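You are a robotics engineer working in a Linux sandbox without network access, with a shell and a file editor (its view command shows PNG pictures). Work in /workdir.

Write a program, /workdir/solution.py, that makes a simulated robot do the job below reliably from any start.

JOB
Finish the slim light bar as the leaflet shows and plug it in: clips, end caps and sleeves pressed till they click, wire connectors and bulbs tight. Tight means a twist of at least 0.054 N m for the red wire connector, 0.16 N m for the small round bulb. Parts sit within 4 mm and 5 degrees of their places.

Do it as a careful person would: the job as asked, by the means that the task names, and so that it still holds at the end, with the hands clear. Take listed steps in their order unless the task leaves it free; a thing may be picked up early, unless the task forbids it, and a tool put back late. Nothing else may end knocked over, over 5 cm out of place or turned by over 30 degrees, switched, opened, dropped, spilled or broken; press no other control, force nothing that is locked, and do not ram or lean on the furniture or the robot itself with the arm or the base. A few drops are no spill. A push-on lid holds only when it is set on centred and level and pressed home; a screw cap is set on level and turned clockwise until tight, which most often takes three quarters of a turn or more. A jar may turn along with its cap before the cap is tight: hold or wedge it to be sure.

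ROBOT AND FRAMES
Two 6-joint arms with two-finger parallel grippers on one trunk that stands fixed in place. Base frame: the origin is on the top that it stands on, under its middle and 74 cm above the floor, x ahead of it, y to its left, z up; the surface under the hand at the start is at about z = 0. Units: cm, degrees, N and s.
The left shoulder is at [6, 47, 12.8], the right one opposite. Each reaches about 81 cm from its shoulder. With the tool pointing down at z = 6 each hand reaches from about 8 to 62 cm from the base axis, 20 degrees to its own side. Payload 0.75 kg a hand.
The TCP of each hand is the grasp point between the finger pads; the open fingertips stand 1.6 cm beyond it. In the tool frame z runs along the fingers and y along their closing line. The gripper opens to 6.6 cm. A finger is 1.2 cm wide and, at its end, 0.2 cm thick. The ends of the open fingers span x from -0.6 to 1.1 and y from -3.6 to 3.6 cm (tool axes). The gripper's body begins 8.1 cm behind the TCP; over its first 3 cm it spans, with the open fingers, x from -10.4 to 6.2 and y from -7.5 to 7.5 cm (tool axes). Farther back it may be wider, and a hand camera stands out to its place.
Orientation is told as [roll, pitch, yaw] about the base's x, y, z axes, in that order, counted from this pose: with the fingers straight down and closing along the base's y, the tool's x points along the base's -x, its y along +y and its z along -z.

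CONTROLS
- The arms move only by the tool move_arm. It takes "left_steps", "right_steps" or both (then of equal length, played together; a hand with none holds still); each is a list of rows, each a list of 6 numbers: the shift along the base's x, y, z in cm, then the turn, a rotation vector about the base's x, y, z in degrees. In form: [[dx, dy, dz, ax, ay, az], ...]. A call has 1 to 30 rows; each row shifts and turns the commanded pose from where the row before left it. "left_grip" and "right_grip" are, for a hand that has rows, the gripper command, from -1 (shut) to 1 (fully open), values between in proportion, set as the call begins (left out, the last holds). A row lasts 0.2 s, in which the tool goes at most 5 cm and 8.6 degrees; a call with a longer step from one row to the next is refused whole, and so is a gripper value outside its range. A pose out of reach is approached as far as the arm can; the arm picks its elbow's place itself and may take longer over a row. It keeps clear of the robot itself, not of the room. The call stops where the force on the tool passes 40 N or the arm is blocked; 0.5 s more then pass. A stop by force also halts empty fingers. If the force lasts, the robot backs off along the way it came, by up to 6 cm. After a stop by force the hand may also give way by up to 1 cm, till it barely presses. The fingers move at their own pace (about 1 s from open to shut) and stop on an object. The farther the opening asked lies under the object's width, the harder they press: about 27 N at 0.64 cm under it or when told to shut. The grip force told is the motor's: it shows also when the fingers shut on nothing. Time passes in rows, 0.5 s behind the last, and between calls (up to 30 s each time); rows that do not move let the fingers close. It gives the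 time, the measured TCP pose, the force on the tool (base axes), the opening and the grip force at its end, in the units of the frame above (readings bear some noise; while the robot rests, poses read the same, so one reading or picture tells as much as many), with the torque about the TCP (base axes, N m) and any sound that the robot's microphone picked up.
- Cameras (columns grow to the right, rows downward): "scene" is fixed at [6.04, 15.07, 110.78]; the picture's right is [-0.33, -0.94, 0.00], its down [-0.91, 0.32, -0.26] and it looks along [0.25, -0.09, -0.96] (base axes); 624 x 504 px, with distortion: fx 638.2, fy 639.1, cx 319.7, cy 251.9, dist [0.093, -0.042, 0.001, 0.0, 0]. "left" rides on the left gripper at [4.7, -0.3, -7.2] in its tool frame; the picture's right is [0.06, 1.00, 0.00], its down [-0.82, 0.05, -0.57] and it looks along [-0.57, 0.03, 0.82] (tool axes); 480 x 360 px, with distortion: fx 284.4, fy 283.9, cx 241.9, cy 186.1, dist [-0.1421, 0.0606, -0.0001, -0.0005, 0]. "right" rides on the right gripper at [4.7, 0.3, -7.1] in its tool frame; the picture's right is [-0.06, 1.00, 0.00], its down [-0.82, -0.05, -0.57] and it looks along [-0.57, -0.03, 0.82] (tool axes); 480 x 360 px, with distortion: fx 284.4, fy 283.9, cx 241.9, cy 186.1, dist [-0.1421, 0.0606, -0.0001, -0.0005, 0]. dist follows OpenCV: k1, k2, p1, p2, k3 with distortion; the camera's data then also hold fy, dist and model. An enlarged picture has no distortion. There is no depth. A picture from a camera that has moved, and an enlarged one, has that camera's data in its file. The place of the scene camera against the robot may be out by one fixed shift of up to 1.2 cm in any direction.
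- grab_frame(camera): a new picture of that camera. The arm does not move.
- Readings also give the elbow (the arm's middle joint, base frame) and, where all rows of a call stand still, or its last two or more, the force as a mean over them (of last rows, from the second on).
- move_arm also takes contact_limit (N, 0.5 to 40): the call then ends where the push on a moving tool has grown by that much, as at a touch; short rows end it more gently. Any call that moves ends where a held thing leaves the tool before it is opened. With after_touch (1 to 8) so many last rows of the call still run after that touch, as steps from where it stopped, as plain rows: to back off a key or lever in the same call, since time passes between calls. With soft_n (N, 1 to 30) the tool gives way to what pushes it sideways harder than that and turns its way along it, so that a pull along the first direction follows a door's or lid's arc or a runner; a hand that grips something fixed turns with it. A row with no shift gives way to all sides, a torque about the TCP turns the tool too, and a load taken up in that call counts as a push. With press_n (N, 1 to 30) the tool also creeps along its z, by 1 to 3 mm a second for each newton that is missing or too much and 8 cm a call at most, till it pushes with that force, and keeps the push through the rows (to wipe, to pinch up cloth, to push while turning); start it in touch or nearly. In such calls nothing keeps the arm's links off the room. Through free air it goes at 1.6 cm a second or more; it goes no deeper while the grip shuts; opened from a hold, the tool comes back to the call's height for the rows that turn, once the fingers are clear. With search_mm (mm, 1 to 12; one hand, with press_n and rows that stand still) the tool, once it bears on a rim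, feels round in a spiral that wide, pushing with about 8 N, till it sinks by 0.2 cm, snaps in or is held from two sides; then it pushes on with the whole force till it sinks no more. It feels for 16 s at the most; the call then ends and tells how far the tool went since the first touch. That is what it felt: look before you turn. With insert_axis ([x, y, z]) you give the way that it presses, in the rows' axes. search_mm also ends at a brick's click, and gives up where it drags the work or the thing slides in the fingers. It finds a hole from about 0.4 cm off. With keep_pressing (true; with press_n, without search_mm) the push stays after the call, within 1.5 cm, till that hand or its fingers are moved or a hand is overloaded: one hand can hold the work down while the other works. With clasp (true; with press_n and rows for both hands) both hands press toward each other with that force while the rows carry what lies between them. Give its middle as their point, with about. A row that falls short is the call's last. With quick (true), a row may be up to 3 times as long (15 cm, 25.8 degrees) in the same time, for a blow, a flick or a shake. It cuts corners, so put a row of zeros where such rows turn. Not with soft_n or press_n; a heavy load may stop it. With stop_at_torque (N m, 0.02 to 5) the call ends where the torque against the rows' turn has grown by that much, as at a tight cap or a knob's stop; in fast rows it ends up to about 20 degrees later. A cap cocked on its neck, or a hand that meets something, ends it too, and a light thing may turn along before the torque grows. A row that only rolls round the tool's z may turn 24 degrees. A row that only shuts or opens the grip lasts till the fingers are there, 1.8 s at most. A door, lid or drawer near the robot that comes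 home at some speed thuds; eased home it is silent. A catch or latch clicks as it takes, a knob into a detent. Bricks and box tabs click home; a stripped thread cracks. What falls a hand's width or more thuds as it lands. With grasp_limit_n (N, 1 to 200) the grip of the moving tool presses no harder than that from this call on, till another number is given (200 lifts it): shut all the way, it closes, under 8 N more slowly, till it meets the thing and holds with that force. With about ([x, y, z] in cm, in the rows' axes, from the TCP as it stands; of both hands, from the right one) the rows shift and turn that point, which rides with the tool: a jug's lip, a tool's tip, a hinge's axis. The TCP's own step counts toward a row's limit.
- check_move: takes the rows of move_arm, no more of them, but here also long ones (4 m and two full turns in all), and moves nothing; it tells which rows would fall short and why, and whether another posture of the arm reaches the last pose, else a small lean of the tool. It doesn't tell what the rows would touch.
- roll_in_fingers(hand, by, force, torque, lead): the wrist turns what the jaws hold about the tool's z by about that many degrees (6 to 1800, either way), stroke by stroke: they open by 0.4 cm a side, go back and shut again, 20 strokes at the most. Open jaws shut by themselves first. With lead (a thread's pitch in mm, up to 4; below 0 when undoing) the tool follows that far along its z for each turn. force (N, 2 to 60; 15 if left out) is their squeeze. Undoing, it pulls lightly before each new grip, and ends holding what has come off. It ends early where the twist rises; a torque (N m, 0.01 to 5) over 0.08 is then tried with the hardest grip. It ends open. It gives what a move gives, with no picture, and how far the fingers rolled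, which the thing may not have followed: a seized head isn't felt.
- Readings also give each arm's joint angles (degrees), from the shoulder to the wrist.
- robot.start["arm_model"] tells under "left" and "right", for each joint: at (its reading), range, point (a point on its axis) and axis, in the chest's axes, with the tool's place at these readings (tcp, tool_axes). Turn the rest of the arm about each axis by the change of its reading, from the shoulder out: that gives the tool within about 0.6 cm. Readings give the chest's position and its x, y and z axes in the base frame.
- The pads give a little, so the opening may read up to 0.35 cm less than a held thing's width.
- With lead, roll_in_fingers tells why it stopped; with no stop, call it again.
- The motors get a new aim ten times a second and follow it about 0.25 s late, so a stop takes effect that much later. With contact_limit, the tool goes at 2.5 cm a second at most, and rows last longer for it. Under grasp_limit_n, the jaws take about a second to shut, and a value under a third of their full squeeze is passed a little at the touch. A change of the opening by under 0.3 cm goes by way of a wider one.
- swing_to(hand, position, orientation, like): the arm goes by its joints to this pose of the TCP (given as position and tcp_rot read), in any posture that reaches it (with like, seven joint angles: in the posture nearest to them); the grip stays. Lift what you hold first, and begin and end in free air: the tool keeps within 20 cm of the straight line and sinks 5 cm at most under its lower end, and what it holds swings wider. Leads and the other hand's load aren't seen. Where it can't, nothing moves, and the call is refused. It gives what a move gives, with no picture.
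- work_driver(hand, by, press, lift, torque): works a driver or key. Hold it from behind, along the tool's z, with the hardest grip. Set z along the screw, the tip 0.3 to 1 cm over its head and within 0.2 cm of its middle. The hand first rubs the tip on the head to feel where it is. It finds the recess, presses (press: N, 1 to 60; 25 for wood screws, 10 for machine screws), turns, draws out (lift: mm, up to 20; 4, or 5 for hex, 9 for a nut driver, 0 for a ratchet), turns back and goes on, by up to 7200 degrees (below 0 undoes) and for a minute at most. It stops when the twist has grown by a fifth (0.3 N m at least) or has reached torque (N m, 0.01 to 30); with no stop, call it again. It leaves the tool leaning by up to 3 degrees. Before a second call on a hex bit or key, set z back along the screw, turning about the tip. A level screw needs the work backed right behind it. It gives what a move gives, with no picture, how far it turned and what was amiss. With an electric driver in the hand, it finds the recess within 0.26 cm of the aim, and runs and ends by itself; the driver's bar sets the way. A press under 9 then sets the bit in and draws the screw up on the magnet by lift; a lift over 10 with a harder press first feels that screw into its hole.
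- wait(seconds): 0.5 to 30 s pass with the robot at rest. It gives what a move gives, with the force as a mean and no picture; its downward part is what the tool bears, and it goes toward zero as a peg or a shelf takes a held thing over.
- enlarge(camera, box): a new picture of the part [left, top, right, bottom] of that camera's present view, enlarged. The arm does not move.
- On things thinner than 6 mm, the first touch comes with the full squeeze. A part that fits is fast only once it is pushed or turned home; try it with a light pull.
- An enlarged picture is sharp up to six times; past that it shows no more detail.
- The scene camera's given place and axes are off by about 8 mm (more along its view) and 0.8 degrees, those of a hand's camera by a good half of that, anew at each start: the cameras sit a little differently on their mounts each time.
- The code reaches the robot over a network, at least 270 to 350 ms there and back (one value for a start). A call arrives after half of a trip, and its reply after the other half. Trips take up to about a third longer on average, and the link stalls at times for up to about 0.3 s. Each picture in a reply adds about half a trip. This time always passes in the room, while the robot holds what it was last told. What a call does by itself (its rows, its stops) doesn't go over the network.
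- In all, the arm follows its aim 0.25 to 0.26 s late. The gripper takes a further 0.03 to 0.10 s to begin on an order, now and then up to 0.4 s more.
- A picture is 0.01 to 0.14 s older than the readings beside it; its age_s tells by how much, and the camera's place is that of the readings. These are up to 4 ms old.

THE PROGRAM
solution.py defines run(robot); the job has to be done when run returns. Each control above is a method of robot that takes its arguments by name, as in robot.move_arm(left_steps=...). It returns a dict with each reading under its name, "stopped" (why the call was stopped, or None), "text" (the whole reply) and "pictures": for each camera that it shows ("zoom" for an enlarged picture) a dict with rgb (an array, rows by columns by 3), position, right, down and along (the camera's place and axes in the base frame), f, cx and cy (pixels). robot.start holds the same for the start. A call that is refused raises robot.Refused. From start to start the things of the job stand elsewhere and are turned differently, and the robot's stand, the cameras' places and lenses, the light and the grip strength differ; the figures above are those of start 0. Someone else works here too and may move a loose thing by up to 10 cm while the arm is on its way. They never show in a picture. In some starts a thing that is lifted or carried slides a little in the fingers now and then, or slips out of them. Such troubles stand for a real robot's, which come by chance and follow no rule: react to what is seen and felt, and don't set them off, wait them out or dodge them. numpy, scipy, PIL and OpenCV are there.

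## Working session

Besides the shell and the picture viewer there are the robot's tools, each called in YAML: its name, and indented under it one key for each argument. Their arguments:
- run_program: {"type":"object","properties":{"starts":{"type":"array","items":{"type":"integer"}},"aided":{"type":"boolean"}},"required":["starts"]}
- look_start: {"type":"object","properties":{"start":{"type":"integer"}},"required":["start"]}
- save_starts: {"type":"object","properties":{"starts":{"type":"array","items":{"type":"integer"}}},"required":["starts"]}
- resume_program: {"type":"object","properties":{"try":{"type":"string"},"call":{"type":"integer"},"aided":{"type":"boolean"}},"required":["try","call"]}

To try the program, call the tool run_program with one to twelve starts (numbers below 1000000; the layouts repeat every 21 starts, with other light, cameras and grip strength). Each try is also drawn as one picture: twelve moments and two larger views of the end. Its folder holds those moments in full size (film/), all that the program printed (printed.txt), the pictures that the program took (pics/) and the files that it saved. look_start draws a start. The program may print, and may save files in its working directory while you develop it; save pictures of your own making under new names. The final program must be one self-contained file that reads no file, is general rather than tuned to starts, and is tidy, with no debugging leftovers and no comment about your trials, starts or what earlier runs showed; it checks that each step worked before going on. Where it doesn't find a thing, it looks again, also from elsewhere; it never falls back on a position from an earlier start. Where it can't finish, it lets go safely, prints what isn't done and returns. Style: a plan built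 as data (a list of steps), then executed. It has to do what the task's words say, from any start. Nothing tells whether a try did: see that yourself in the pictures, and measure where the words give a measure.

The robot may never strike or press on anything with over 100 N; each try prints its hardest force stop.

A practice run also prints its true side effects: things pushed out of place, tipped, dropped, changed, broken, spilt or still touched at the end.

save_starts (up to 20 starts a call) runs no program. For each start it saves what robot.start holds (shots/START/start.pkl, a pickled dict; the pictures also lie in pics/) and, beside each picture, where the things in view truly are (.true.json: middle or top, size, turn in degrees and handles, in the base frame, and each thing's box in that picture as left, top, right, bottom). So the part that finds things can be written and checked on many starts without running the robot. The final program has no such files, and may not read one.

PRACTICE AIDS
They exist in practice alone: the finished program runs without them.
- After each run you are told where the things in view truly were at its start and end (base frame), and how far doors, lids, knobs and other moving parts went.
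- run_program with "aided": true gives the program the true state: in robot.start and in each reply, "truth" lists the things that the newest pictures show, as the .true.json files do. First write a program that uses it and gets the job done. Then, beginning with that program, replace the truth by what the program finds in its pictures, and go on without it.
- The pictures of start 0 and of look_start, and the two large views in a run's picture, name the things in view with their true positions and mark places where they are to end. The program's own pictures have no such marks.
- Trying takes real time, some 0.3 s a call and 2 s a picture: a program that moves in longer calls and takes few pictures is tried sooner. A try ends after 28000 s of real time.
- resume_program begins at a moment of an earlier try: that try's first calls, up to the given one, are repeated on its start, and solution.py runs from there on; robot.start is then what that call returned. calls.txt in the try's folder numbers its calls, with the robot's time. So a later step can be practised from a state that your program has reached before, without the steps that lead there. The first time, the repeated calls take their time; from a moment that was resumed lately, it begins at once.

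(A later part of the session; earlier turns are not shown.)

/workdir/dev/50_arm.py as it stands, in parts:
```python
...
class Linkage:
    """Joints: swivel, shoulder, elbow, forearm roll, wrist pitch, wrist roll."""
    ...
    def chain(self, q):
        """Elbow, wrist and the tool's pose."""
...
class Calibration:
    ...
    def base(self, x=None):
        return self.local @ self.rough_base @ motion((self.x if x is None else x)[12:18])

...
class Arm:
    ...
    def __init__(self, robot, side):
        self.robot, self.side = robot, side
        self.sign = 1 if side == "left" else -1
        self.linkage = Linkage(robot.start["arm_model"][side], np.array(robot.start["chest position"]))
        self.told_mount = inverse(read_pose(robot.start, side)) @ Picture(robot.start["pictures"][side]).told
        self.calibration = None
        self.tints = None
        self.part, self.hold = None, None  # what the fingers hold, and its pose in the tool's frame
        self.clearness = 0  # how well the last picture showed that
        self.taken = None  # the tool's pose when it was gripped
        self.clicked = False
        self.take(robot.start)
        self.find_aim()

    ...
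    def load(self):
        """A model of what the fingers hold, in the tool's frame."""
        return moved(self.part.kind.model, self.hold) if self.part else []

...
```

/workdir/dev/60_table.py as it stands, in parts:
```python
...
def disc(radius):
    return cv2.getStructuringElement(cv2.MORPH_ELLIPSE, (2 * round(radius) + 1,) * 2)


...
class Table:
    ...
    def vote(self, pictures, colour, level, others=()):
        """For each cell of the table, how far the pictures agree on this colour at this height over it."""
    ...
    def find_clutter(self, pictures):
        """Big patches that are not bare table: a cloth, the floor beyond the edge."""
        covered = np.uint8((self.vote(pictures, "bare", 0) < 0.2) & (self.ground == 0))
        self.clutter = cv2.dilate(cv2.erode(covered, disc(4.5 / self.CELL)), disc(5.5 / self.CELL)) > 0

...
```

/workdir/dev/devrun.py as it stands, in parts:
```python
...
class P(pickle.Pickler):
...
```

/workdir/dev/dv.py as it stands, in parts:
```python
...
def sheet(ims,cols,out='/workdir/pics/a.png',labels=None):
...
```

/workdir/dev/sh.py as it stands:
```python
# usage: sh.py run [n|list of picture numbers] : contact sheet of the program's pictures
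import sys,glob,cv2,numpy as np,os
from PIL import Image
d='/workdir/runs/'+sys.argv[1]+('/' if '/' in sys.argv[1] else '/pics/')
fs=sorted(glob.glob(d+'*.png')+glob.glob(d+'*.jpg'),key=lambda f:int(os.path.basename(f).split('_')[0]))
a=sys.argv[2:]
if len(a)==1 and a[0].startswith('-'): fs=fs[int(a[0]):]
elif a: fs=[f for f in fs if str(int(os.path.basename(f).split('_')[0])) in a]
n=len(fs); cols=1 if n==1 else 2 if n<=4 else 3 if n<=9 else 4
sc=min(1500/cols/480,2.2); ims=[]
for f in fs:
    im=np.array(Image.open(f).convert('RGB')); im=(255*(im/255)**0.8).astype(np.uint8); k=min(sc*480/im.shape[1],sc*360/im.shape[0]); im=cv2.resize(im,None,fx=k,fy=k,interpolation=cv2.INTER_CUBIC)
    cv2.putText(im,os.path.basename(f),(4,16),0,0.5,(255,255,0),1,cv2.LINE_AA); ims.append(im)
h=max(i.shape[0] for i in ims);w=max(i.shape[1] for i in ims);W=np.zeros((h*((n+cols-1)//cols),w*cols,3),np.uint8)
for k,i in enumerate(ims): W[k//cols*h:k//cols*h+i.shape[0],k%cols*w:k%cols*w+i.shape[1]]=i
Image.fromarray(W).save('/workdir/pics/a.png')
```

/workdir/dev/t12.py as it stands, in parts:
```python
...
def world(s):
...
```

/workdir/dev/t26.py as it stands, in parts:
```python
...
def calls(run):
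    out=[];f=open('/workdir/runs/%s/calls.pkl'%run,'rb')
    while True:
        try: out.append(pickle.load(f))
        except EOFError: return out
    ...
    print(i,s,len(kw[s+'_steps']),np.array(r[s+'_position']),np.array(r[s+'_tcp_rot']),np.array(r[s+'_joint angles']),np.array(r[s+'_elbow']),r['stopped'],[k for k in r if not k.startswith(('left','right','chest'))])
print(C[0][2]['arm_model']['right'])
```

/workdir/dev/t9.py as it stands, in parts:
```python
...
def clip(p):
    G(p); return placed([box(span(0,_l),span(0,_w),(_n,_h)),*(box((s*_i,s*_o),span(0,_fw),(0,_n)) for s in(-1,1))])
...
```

View /workdir/pics/a.png

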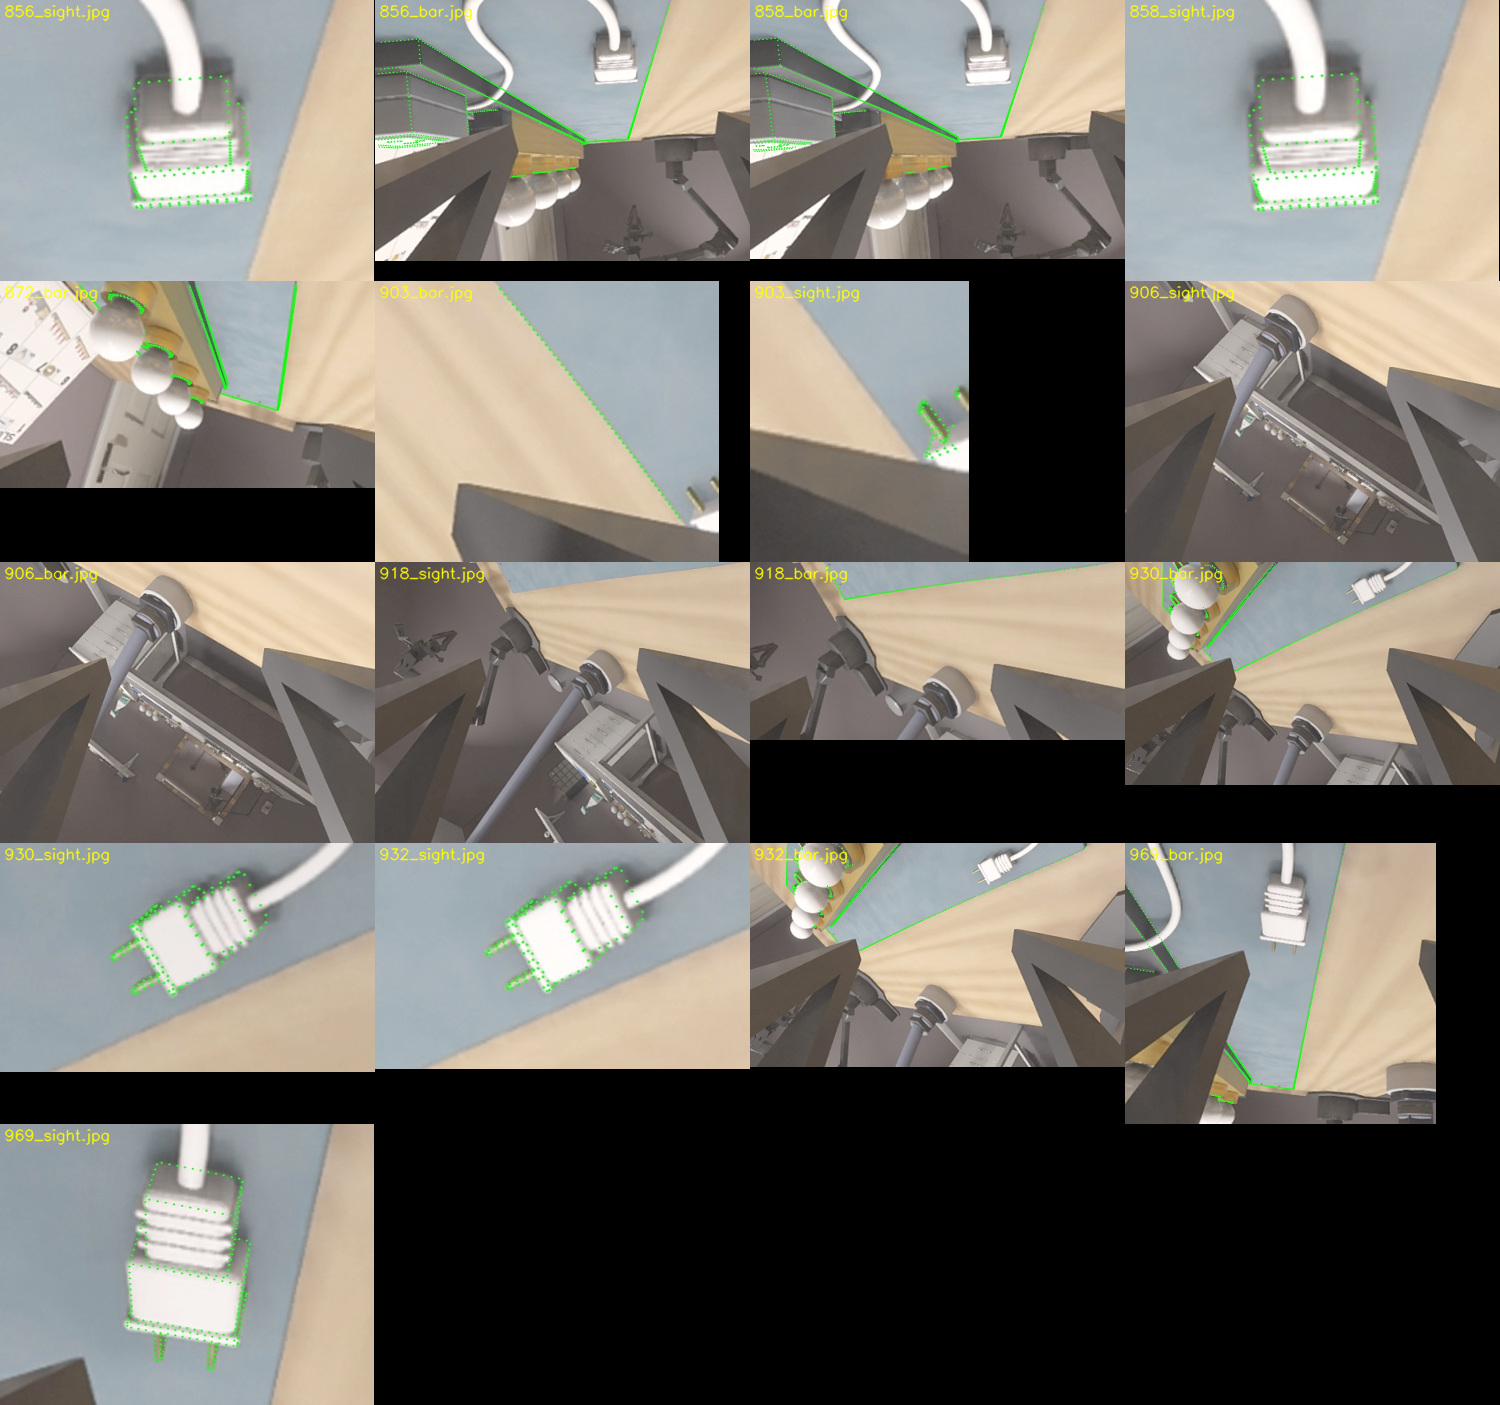

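```bash
cd /workdir/dev; cat > t27.py <<'E'
exec(open('dv.py').read())
D=[d for s in(0,1,3) for d in pickle.load(open(f'../runs/038_start{s}/chk.pkl','rb'))]
st=pickle.load(open('../runs/036_start4/calls.pkl','rb'))[2]; K=Linkage(st['arm_model']['right'],np.array(st['chest position']))
bad=np.array(['short' in d[3] for d in D]); Q=np.array([d[0] for d in D]); TT=np.array([d[1] for d in D]); W=np.array([K.chain(q)[1] for q in Q])
pickle.dump((bad,Q,W,TT),open('chk_all.pkl','wb'))
def sc(x,y,t):
    im=np.full((480,500,3),255,np.uint8); a,b,c,d=x.min(),x.max(),y.min(),y.max()
    for u,v,k in zip(x,y,bad): cv2.circle(im,(int(30+450*(u-a)/(b-a)),int(450-420*(v-c)/(d-c))),2,(255,0,0) if k else (0,0,255),-1)
    cv2.putText(im,'%s x %.1f..%.1f y %.1f..%.1f'%(t,a,b,c,d),(5,15),0,.5,(0,0,0)); return im
rw=np.hypot(W[:,0]-6,W[:,1]+47); m=TT[:,:3,3]-TT[:,:3,2]*10
sheet([sc(Q[:,2],Q[:,4],'q2 q4'),sc(rw,W[:,2],'wrist r z'),sc(TT[:,0,3],TT[:,1,3],'tcp'),sc(np.hypot(m[:,0]-6,m[:,1]+47),m[:,2],'body r z'),sc(Q[:,2],Q[:,1],'q2 q1'),sc(Q[:,2],Q[:,5],'q2 q5')],3)
E
python3 t27.py
```

```text
(no output)
```

View /workdir/pics/a.png

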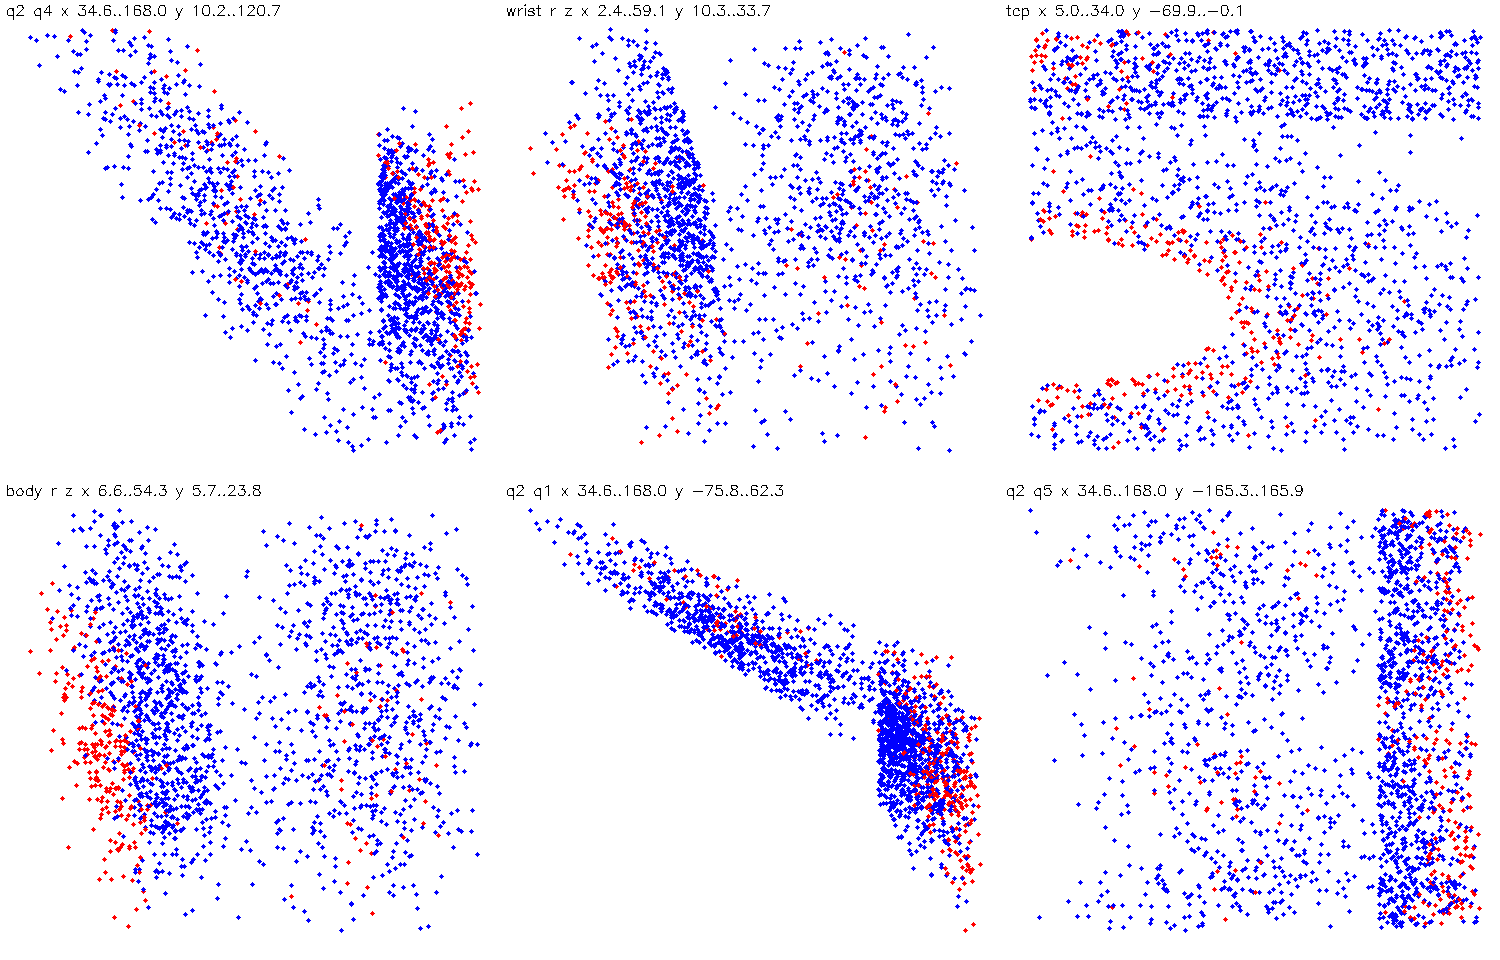

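```bash
cd /workdir/dev; cat > t28.py <<'E'
exec(open('dv.py').read())
from scipy.optimize import minimize
bad,Q,W,TT=pickle.load(open('chk_all.pkl','rb'))
near=TT[:,1,3]<-15
def seg(P,c,z0,z1): 
    return np.sqrt(((P[...,:2]-c)**2).sum(-1)+(P[...,2]-np.clip(P[...,2],z0,z1))**2)
def clear(x,T,n):
    S=x[:4*n].reshape(n,4); P=np.einsum('nij,kj->nki',T[:,:3,:3],S[:,:3])+T[:,None,:3,3]
    P2=np.einsum('nij,kj->nki',T[:,:3,:3],S[:,:3]*(1,-1,1))+T[:,None,:3,3]
    return np.minimum((seg(P,(6,-47),-9,x[4*n])-S[:,3]).min(1),(seg(P2,(6,-47),-9,x[4*n])-S[:,3]).min(1))
rng=np.random.default_rng(0)
for n in(1,2,3,4):
  best=None
  for it in range(6):
    x0=np.r_[np.c_[rng.normal(size=n)*3,np.abs(rng.normal(size=n)*3),-rng.uniform(0,18,n),np.full(n,13.)].ravel(),12]
    f=lambda x:np.logaddexp(0,np.where(bad[near],1,-1)*clear(x,TT[near],n)/0.3).sum()+0.002*(x[:4*n].reshape(n,4)[:,:2]**2).sum()
    r=minimize(f,x0,method='L-BFGS-B')
    if best is None or r.fun<best.fun: best=r
  c=clear(best.x,TT[near],n); print(n,best.fun,((c<0)!=bad[near]).sum(),near.sum(),'max clear of bad',np.sort(c[bad[near]])[-6:],'min of good',np.sort(c[~bad[near]])[:5]); print(best.x[:-1].reshape(n,4),best.x[-1])
  if n==3: keep=best.x
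far=~near
def clear2(x,T,n=3):
    S=keep[:4*n].reshape(n,4); P=np.concatenate([np.einsum('nij,kj->nki',T[:,:3,:3],S[:,:3]*(1,s,1))+T[:,None,:3,3] for s in(1,-1)],1)
    return (seg(P,(x[0],0),-9,x[1])-np.tile(S[:,3],2)+x[2]).min(1)
r=minimize(lambda x:np.logaddexp(0,np.where(bad[far],1,-1)*clear2(x,TT[far])/0.3).sum(),[0,12,2]); c=clear2(r.x,TT[far]); print(r.x,r.fun,((c<0)!=bad[far]).sum(),np.sort(c[bad[far]])[-6:])
E
python3 t28.py
```

```text
1 286.07323555662373 83 1192 max clear of bad [2.27 2.64 2.9  3.1  3.97 4.3 ] min of good [-2.21 -1.8  -1.46 -1.41 -1.4 ]
[[-0.93  0.73 -7.51 18.81]] 2.136288621153983
2 155.13436244169938 65 1192 max clear of bad [0.79 1.09 1.47 1.53 2.17 2.39] min of good [-1.31 -1.04 -1.   -0.87 -0.81]
[[ -9.95   0.63 -11.66  13.21]
 [  0.09   2.97  -5.34  16.2 ]] 2.351234854992223
3 134.13840558126 54 1192 max clear of bad [0.85 0.85 1.   1.12 1.2  1.2 ] min of good [-1.26 -0.82 -0.81 -0.8  -0.75]
[[  0.8    5.58   3.41   9.38]
 [  0.15   3.28  -6.07  16.02]
 [ -8.9   -0.   -11.65  14.16]] 2.591987354700477
4 133.00641207944042 60 1192 max clear of bad [0.78 0.85 0.85 0.93 1.01 1.4 ] min of good [-1.16 -1.01 -0.88 -0.8  -0.78]
[[ -8.9    0.   -11.61  14.16]
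 [  0.15   3.32  -1.23  13.62]
 [ -0.5    1.48  -6.52  11.44]
 [  0.13   3.32  -6.71  16.1 ]] 2.578446682301749
[-1.26  9.15  6.74] 119.8402250385752 23 [1.75 1.82 2.7  2.94 3.07 8.71]
```

```bash
cd /workdir/dev; cat > t28.py <<'E'
exec(open('dv.py').read())
from scipy.optimize import minimize
bad,Q,W,TT=pickle.load(open('chk_all.pkl','rb'))
near=TT[:,1,3]<-15
def seg(P,c,z0,z1): 
    return np.sqrt(((P[...,:2]-c)**2).sum(-1)+(P[...,2]-np.clip(P[...,2],z0,z1))**2)
# hand capsules / spheres against a foot (sphere or square) and a column
def clear(x,T,n,mode):
    S=x[:4*n].reshape(n,4); P=np.concatenate([np.einsum('nij,kj->nki',T[:,:3,:3],S[:,:3]*(1,s,1))+T[:,None,:3,3] for s in(1,-1)],1); r=np.tile(S[:,3],2); p=x[4*n:]
    foot=np.linalg.norm(P-(6+p[3],-47,p[0]),axis=-1)-r
    if mode==1: foot=np.linalg.norm(np.maximum(np.abs(P-(6+p[3],-47,-5))-(p[4],p[5],p[0]+5),0),axis=-1)-r+8
    return np.minimum(foot,seg(P,(6,-47),0,p[1])-r+p[2]).min(1)
rng=np.random.default_rng(0)
for mode in(0,1):
 for n in(3,4):
  best=None
  for it in range(4):
    x0=np.r_[np.array([[0.8,5,1,10],[0,3.3,-6,16],[-9,0,-11.6,14],[0,0,-16,14]])[:n].ravel()+rng.normal(size=4*n)*.7,2,13,4,0,7,7]
    f=lambda x:np.logaddexp(0,np.where(bad[near],1,-1)*clear(x,TT[near],n,mode)/0.2).sum()+0.002*(x[:4*n].reshape(n,4)[:,:2]**2).sum()
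    r=minimize(f,x0,method='L-BFGS-B')
    if best is None or r.fun<best.fun: best=r
  c=clear(best.x,TT[near],n,mode); print(mode,n,best.fun,((c<0)!=bad[near]).sum(),near.sum(),'max clear of bad',np.sort(c[bad[near]])[-6:],'min of good',np.sort(c[~bad[near]])[:5]); print(best.x[:4*n].reshape(n,4),best.x[4*n:])
E
python3 t28.py; cat t19.py; python3 - <<'E'
import json,glob
for s in range(20):
    f=glob.glob(f'/workdir/shots/{s}/pics/*scene*.true.json')
    if not f: print(s,'-'); continue
    t=json.load(open(f[0])); t=t if isinstance(t,list) else t.get('things',t)
    print(s,[(x['centre']) for x in t if 'plug' in x['name']])
E
```

```text
0 3 146.27491539053705 59 1192 max clear of bad [0.46 0.6  0.64 0.86 1.04 1.15] min of good [-1.09 -1.02 -0.95 -0.95 -0.91]
[[  0.21   3.4   -1.58  13.88]
 [ -0.03   3.42  -7.44  16.22]
 [-12.97   2.76 -10.95  10.07]] [ 2.1  16.12  7.92  0.31  7.    7.  ]
0 4 155.08533502460165 55 1192 max clear of bad [0.8  0.83 0.84 0.97 1.09 1.2 ] min of good [-1.12 -0.86 -0.82 -0.81 -0.58]
[[  0.99   5.4    2.8    9.63]
 [  0.08   3.24  -5.95  15.7 ]
 [ -9.88  -0.5  -12.04  13.01]
 [  3.54   0.21 -15.92  14.23]] [ 2.82  2.87 -0.07  0.31  7.    7.  ]
1 3 126.14188397317379 49 1192 max clear of bad [0.52 0.57 0.75 0.77 0.78 0.95] min of good [-0.84 -0.79 -0.74 -0.68 -0.62]
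[[  0.19   3.65  -1.48  17.59]
 [ -0.24   3.17  -8.24  20.58]
 [-12.49   1.64 -12.07  14.99]] [ 4.47 15.24 11.85 -1.51  4.59  2.79]
1 4 126.14111460385307 50 1192 max clear of bad [0.55 0.56 0.76 0.77 0.78 0.94] min of good [-0.83 -0.8  -0.74 -0.67 -0.62]
[[  0.19   3.66  -1.48  17.52]
 [ -0.26   3.11  -8.24  20.55]
 [-12.49  -1.67 -12.13  14.92]
 [  0.43   0.17 -15.57  13.89]] [ 4.51 15.26 11.77 -1.49  4.61  2.84]
exec(open('dv.py').read())
class R: pass
def world(s):
    st=pickle.load(open(f'../shots/{s}/start.pkl','rb')); r=R(); r.start=st; w=Worker(r); T={}
    things=[]
    for f in sorted(glob.glob(f'../shots/{s}/pics/*.true.json')):
        for t in json.load(open(f))['things']:
            if 'centre' in t and not any(t['centre']==u['centre'] for u in things): things.append(t)
    o=[np.array(t['centre'][:2]+[0])+d for n,d in(('board',(-0.5,2,0)),('plug',(12.2,31.4,0))) for t in things if n in t['name']]
    o=o[0] if o else np.array([35.8,8.5,0])
    for a in w.arms: a.calibration=Calibration(a.linkage,a.told_mount,pose(-o))
    w.table=Table(pose(-o),[a.linkage.shoulder for a in w.arms]); w.table.leaflet=placed(LEAFLET_ROOM,pose((19,0,0)))
    for t in things:
        for k in KINDS:
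            if t['name'].endswith(k.name):
                c=np.array(t['centre'])-o; rest=0 if t['tilt']<45 or k is PLUG else 1
                yaw=t['yaw']+{'cover':90,'clip':90,'end cap':90,'plug':0}.get(k.name,0)
                if k is PLUG: yaw=-90
                w.table.parts.append(Part(k,k.resting(c[0],c[1],float(w.table.floors.height(c)),yaw,rest),1))
    return w,o
if __name__=='__main__':
  for s in map(int,sys.argv[1:]):
    w,o=world(s); out=[]; t0=time.time()
    for step in PLAN:
        routes={p:w.route(p,step) for p in w.table.of(step.kind,'loose')}
        if not routes: out.append(step.kind.name[:3]+':none'); continue
        p=min(routes,key=lambda p:routes[p].cost); out.append(step.kind.name[:3]+':'+ROUTE(routes[p]))
        p.state='fitted'; p.frame=pose(step.place)
    print(s,o[:2],' '.join(out),'%.0fs'%(time.time()-t0),flush=True)
0 [[23.6, -32.9, 1.7]]
1 [[18.6, -37.9, 1.7]]
2 [[23.6, -37.9, 1.7]]
3 [[23.6, -22.9, 1.7]]
4 [[23.6, -32.9, 1.7]]
5 [[23.6, -32.9, 1.7]]
6 [[23.6, -32.9, 1.7]]
7 [[23.6, -22.9, 1.7]]
8 [[23.6, -32.9, 1.7]]
9 [[23.6, -32.9, 1.7]]
10 [[23.6, -27.9, 1.7]]
11 [[23.6, -22.9, 1.7]]
12 [[23.6, -22.9, 1.7]]
13 [[23.6, -32.9, 1.7]]
14 [[23.6, -27.9, 1.7]]
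15 [[23.6, -27.9, 1.7]]
16 [[23.6, -32.9, 1.7]]
17 [[23.6, -37.9, 1.7]]
18 [[23.6, -32.9, 1.7]]
19 [[23.6, -32.9, 1.7]]
```

```bash
cd /workdir/runs; python3 - <<'E'
import re,numpy as np
for s in(1,3,4,9):
    rows=[]
    for l in open(f'036_start{s}/log.txt'):
        m=re.match(r'(\d+) \S+\s+follow \[([^\]]*)\] \[',l)
        if m: v=np.array(m[2].split(),float); rows.append((np.linalg.norm(v[:3]),np.linalg.norm(v[3:]),int(m[1])))
    rows.sort(reverse=True); print(s,len(rows),[(round(a,1),round(b,1),c) for a,b,c in rows if c<852 or s!=4][:10])
E
rm -f tmp/ov/*; cp 036_start9/ov/{242_sight,242_bar,254_sight,251_bar}.jpg tmp/ov/; cp 036_start3/ov/144_{sight,bar}.jpg tmp/ov; grep -h "sight" 036_start4/log.txt | awk '$1>=390 && $1<=440' | cut -c1-150;  grep -h "sight" 036_start1/log.txt | awk '$1>=50 && $1<=90'| cut -c1-150; cp 036_start4/ov/396_sight.jpg 036_start1/ov/053_sight.jpg tmp/ov; cd ../dev; python3 sh.py tmp/ov
```

```text
1 313 [(np.float64(1.7), np.float64(1.9), 207), (np.float64(1.4), np.float64(1.5), 144), (np.float64(1.2), np.float64(1.2), 333), (np.float64(1.2), np.float64(1.1), 308), (np.float64(1.2), np.float64(1.0), 168), (np.float64(1.1), np.float64(1.0), 245), (np.float64(1.1), np.float64(1.1), 322), (np.float64(1.1), np.float64(1.0), 294), (np.float64(1.1), np.float64(1.2), 105), (np.float64(1.1), np.float64(0.9), 119)]
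3 218 [(np.float64(0.6), np.float64(0.5), 302), (np.float64(0.5), np.float64(0.6), 182), (np.float64(0.5), np.float64(0.5), 263), (np.float64(0.5), np.float64(0.4), 180), (np.float64(0.5), np.float64(0.2), 299), (np.float64(0.4), np.float64(0.3), 210), (np.float64(0.4), np.float64(0.2), 294), (np.float64(0.4), np.float64(0.6), 304), (np.float64(0.4), np.float64(0.6), 297), (np.float64(0.3), np.float64(0.7), 535)]
4 321 [(np.float64(1.0), np.float64(0.9), 366), (np.float64(0.7), np.float64(0.7), 276), (np.float64(0.7), np.float64(0.9), 249), (np.float64(0.7), np.float64(0.3), 150), (np.float64(0.6), np.float64(0.4), 790), (np.float64(0.6), np.float64(0.3), 152), (np.float64(0.5), np.float64(0.3), 578), (np.float64(0.5), np.float64(0.2), 338), (np.float64(0.5), np.float64(0.4), 41), (np.float64(0.4), np.float64(0.4), 255)]
9 302 [(np.float64(0.7), np.float64(0.9), 73), (np.float64(0.6), np.float64(1.0), 723), (np.float64(0.6), np.float64(0.2), 706), (np.float64(0.6), np.float64(0.8), 339), (np.float64(0.5), np.float64(0.5), 312), (np.float64(0.5), np.float64(0.4), 314), (np.float64(0.5), np.float64(0.2), 393), (np.float64(0.5), np.float64(0.8), 244), (np.float64(0.5), np.float64(0.3), 421), (np.float64(0.5), np.float64(0.7), 280)]
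396 895s    sight -0.00 [ 0.06 -0.03 -0.06  0.04 -0.05 -0.  ] true-est [-0.06  0.08  0.03] yaw -63.0/60.0 tilt 0.0/0.1
406 918s    sight -0.00 [ 0.01 -0.02 -0.03 -0.01  0.04  0.  ] true-est [-0.03  0.09  0.04] yaw -63.0/60.0 tilt 0.0/0.3
416 941s    sight 0.11 [ 0.02 -0.01 -0.02 -0.01  0.06  0.  ] true-est [-0.03  0.1   0.05] yaw -63.0/60.0 tilt 0.0/0.1
426 965s    sight 0.42 [ 0.03 -0.02 -0.02  0.   -0.   -0.  ] true-est [-0.04  0.09  0.05] yaw -63.0/60.0 tilt 0.0/0.1
428 968s    sight 0.82 [-0.02  0.02  0.05 -0.    0.13 -0.  ] true-est [-0.02  0.08  0.01] yaw -63.0/60.0 tilt 0.0/0.1
53 155s    sight -0.00 [-0.01  0.   -0.01 -0.04 -0.03  0.21] true-est [-0.01  0.02  0.06] yaw 90.0/0.3 tilt 0.0/0.1
```

View /workdir/pics/a.png

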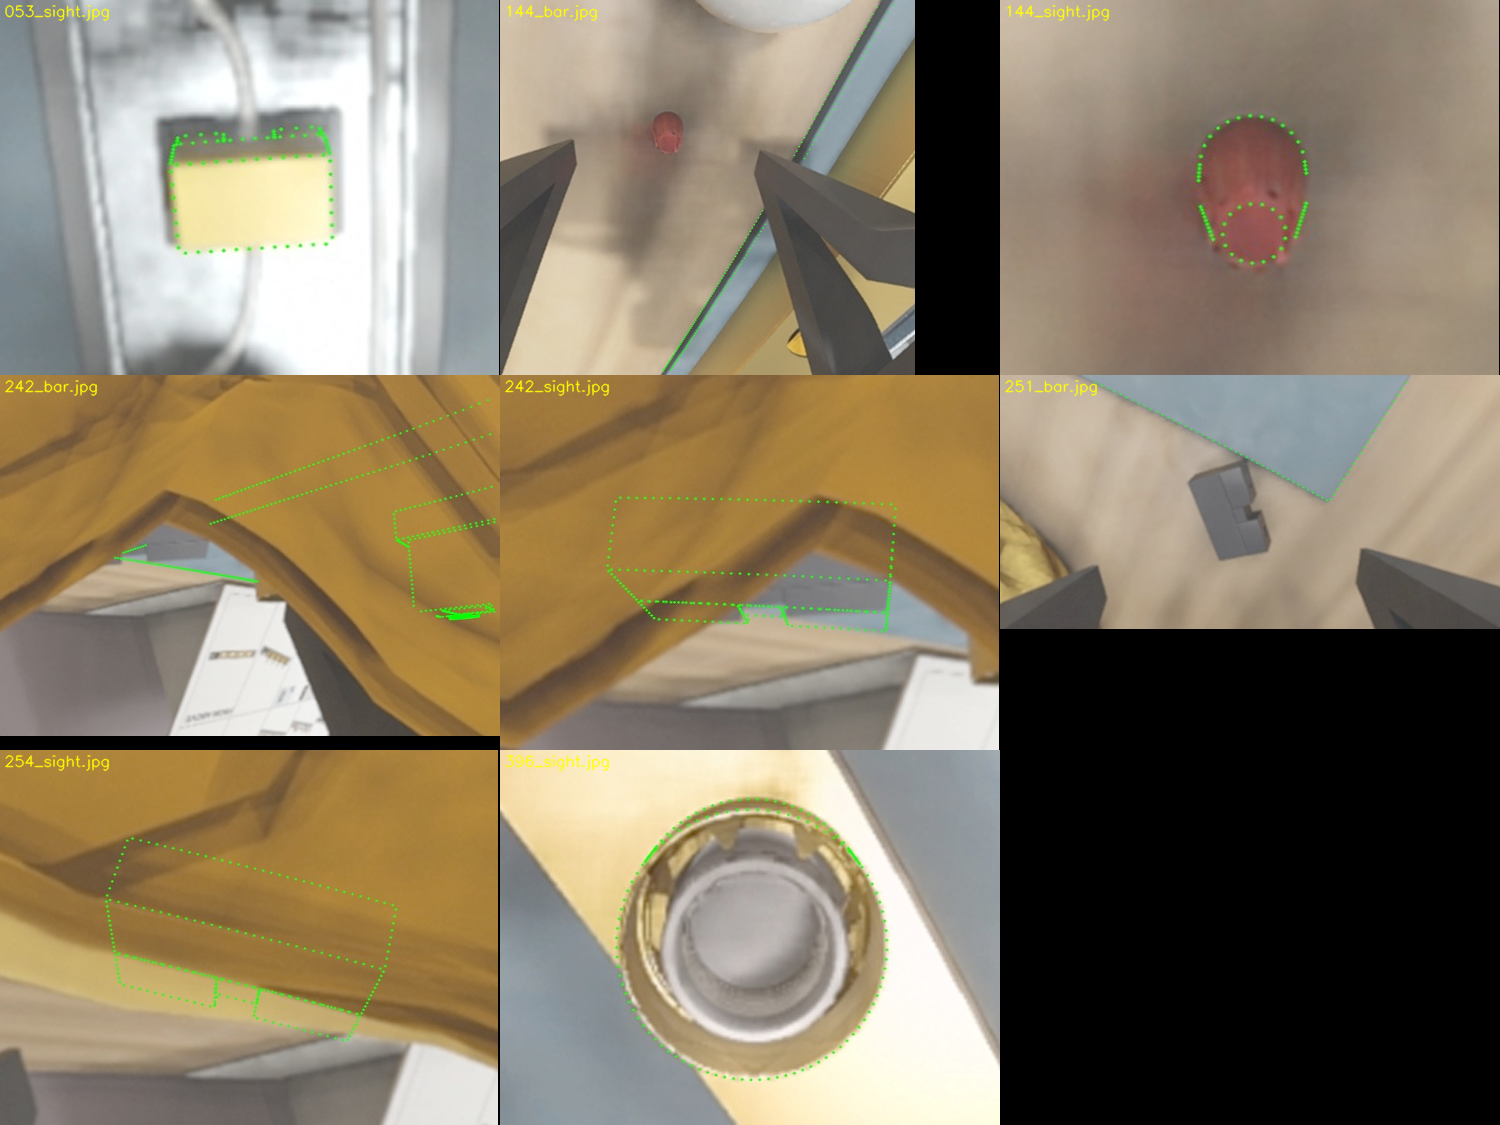

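```bash
cd /workdir/runs; cat 036_start{1,3,9}/log.txt <(awk '$1<852' 036_start4/log.txt) | grep "  sight" | awk '{printf "%s ", $4}' | tr ' ' '\n' | sort -n | tr '\n' ' '; echo; grep "  sight" 036_start3/log.txt | awk '$1>=140 && $1<=160' | cut -c1-140; cd ../dev; python3 - <<'E'
import cv2,numpy as np,glob
ims=[]
for s in range(20):
    im=cv2.imread(glob.glob(f'../shots/{s}/pics/*scene.png')[0]); im=cv2.resize(im,(374,302)); cv2.putText(im,str(s),(5,20),0,.7,(0,255,255),2); ims.append(im)
cv2.imwrite('../pics/a.png',np.vstack([np.hstack(ims[i:i+5]) for i in range(0,20,5)]))
E
```

```text
-0.02 -0.02 -0.01 -0.01 -0.00 -0.00 -0.00 -0.00 0.09 0.11 0.13 0.37 0.41 0.42 0.42 0.43 0.46 0.48 0.48 0.48 0.50 0.51 0.52 0.52 0.52 0.52 0.53 0.54 0.54 0.56 0.56 0.57 0.58 0.59 0.59 0.59 0.60 0.60 0.60 0.62 0.62 0.62 0.62 0.63 0.64 0.64 0.64 0.64 0.65 0.65 0.66 0.66 0.66 0.66 0.66 0.67 0.67 0.67 0.68 0.68 0.68 0.68 0.68 0.69 0.69 0.69 0.69 0.70 0.70 0.70 0.70 0.71 0.71 0.71 0.71 0.71 0.71 0.71 0.72 0.72 0.72 0.72 0.72 0.72 0.72 0.73 0.73 0.73 0.73 0.73 0.73 0.73 0.73 0.73 0.73 0.73 0.74 0.74 0.74 0.74 0.74 0.74 0.75 0.75 0.76 0.76 0.76 0.76 0.76 0.77 0.77 0.77 0.77 0.77 0.77 0.77 0.77 0.78 0.78 0.78 0.78 0.78 0.78 0.78 0.78 0.78 0.79 0.79 0.79 0.79 0.79 0.80 0.80 0.80 0.80 0.80 0.80 0.81 0.82 0.82 0.82 0.83 0.83 0.83 0.83 0.83 0.83 0.83 0.84 0.84 0.84 0.84 0.85 0.85 0.85 0.85 0.86 0.86 0.87 0.87 0.88 0.90 0.90 0.92 0.92 0.93 
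142 346s    sight 0.73 [-0.02  0.    0.    0.04 -0.01  0.  ] true-est [-0.02  0.04  0.  ] yaw 117.0/-75.0 tilt 0.0/0.0
144 350s    sight 0.37 [-0.07 -0.05  0.    0.02  0.02  0.  ] true-est [ 0.05  0.09 -0.  ] yaw 117.0/-75.0 tilt 0.0/0.1
154 370s    sight 0.66 [-0.06 -0.03  0.   -0.01 -0.05  0.  ] true-est [0.06 0.07 0.01] yaw 117.0/-75.0 tilt 0.0/0.1
156 373s    sight 0.46 [ 0.02 -0.03  0.    0.04  0.04  0.  ] true-est [0.04 0.1  0.  ] yaw 117.0/-75.0 tilt 0.0/0.0
```

View /workdir/pics/a.png

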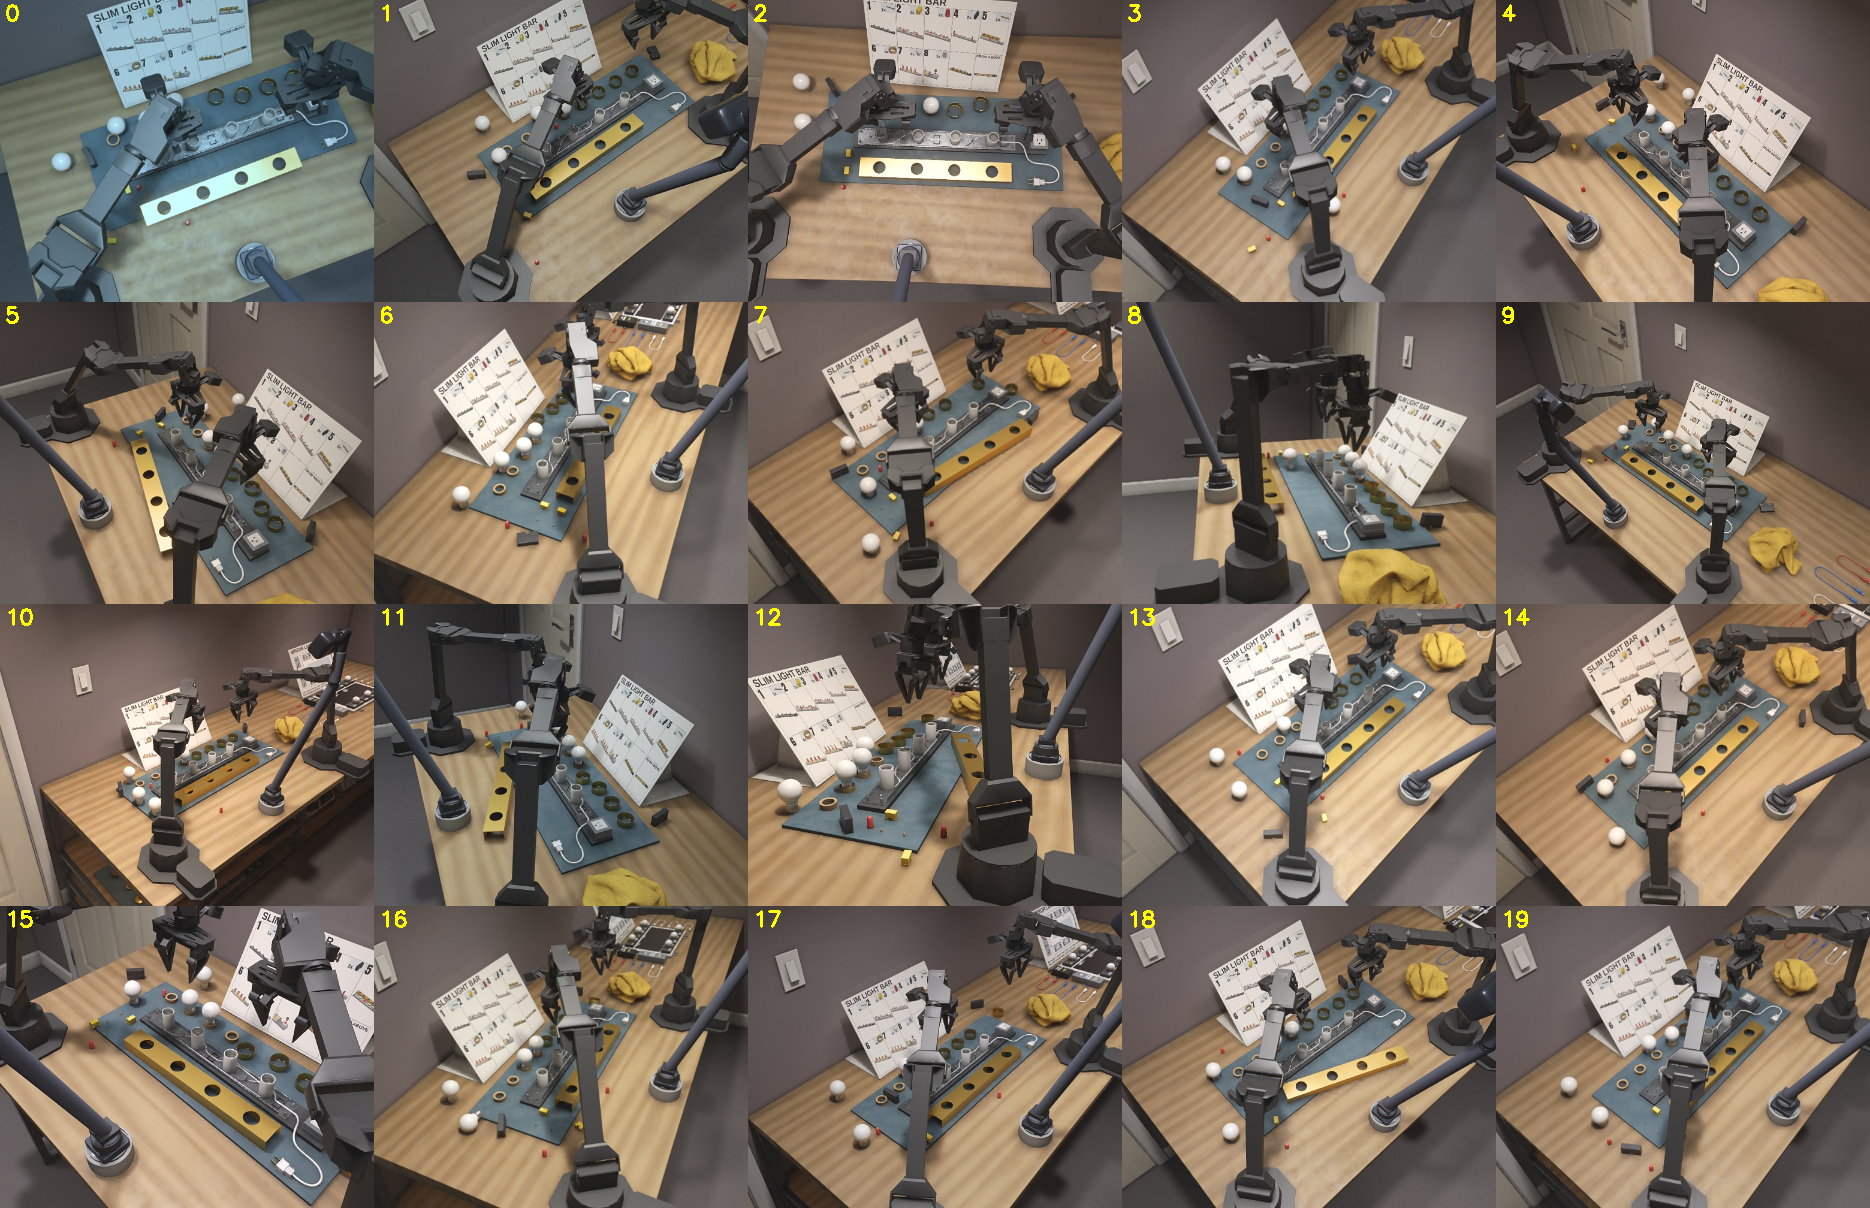

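```bash
cd /workdir/dev; cat t12.py; cat ds.py | head -30
```

```text
exec(open('ds.py').read())
NAME={'cap':'end cap'}
def world(s):
    P,T=dataset(s); o=pickle.load(open(f'ds{s}.pkl','rb'))['origin']
    for p in P: p.camera=p.cam
    S=[p for p in P if p.tag=='survey']
    for side in('left','right'):
        t=surface_tints([p for p in S if p.side==side])
        for p in P:
            if p.side==side: p.tints=t
    return P,S,T,Table(pose(-o),[(6,47,12.8),(6,-47,12.8)])
if __name__=='__main__':
  for s in map(int,sys.argv[1:]):
    P,S,T,W=world(s); t0=time.time(); W.find_leaflet(S); W.find_clutter(S); out=[f'{s}: leaf {time.time()-t0:.1f}s']
    for k in KINDS:
        t0=time.time(); W.find(k,S); tt=[t for t in T if NAME.get(t['kind'],t['kind'])==k.name]; o=[]
        for p in W.last:
            t=min(tt,key=lambda t:length(t['c']-p.middle)); d=length(t['c']-carry(p.frame,(0,0,t['size'][2]/2))); tl=angle_between(p.frame[:3,2],Z)
            o.append('%.2f'%p.trust+('' if d<0.25 and abs(tl-t['tilt'])<5 else '(d%.1f T%.0f/%d)'%(d,tl,t['tilt']) if d<2 else '(X %.0f,%.0f)'%tuple(p.middle[:2])))
        out.append(f'{k.name[-4:]} '+' '.join(o)+' [%.0fs]'%(time.time()-t0))
    print(' | '.join(out),flush=True); out=[]
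    for p in P:
        if p.kind and p.kind!='cover':
            k=[k for k in KINDS if k.name==NAME.get(p.kind,p.kind)][0]; me=min([q for q in W.parts if q.kind is k],key=lambda q:length(q.middle-p.c))
            FT=[F for ss,t,F in pickle.load(open(f'fit_{p.kind}.pkl','rb'))[0] if ss==s and t['centre']==p.tag['centre']][0]
            if k is PLUG: FT=FT@pose((0,0,-1.6))
            for pics in ([p],[p]+S):
                r=W.identify(k,pics,W.model([me])[1:],(*me.middle[:2],0)); d=r.middle-carry(FT,k.middle); a=angle_between(r.frame[:3,2],FT[:3,2])
                rival=max([q.trust for q in W.last_all if angle_between(q.frame[:3,2],r.frame[:3,2])>40]+[0])/max(r.trust,0.01)
                if length(d)>0.12 or a>3 or rival>0.85 or r.trust<0.5: out.append('%s%d T%d tr%.2f d%s a%.0f riv%.2f'%(k.name[-4:],len(pics),p.tag['tilt'],r.trust,d,a,rival))
    print('     ','; '.join(out),flush=True)
exec(open('dv.py').read())
LAY=(0,1,5,6,9,11,15,16,19)
def dataset(s):
    D=pickle.load(open(f'ds{s}.pkl','rb')); P=[]
    for d in D['pics']:
        p=Picture(d['data']); p.screens=moved(fingers(d['gap']),inverse(d['mount'])); p.cam=d['cam']; p.tag=d['tag']; p.side=d['side']; p.mount=d['mount']; P.append(p)
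        if isinstance(p.tag,dict): p.kind=p.tag['name'].split()[-1]; p.c=np.array(p.tag['centre'])-D['origin']
        else: p.kind=None
    T=[dict(t,kind=t['name'].split()[-1],c=np.array(t['centre'])-D['origin']) for t in D['truth'] if 'centre' in t]
    return P,T
def crop(p,c,half,items=(),size=240,gamma=0.7):
    x=carry(inverse(p.cam),c); u,v=p.project(x); h=half*p.focus[0]/x[2]; k=size/2/h
    A=np.array([[k,0,size/2-k*u],[0,k,size/2-k*v]])
    im=cv2.warpAffine((255*(p.rgb/255)**gamma).astype(np.uint8),A,(size,size),flags=cv2.INTER_CUBIC)
    for model,T,col in items:
        o=Outline(p,model,inverse(p.cam)@T,spacing=max(6/k,0.5))
        for a,b in p.project(carry(inverse(p.cam)@T,o.points))@A[:,:2].T+A[:,2]: cv2.circle(im,(int(a*16),int(b*16)),10,col,-1,cv2.LINE_AA,4)
    return im
```

```bash
cd /workdir/dev; cat > t29.py <<'E'
src=open('t12.py').read().split("if __name__")[0]; exec(src)
ims=[]
for s in(0,1,5,6,9,11,15,16,19):
    P,S,T,W=world(s); W.find_clutter(S)
    y=W.vote(S,'yellow',4); m=cv2.morphologyEx(np.uint8(y>0.4),cv2.MORPH_OPEN,disc(4/W.CELL))
    im=np.dstack([y*255,m*160,W.clutter*160])[::-1,::-1]; ims.append(cv2.resize(im,None,fx=1.6,fy=1.6)); print(s,(W.grid[m>0]-W.base[:2,3]).min(0) if m.any() else None,(W.grid[m>0]-W.base[:2,3]).max(0) if m.any() else None)
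sheet(ims,3,labels=(0,1,5,6,9,11,15,16,19))
E
python3 t29.py
```

```text
0 [ 20.4 -62. ] [ 34.4 -49.2]
1 None None
5 [ 20.8 -59.2] [ 38. -48.]
6 None None
9 None None
11 [ 19.6 -56.8] [ 36.  -38.4]
15 [ 19.6 -59.2] [ 35.2 -44. ]
16 None None
19 [ 19.2 -62. ] [ 36.8 -50.8]
```

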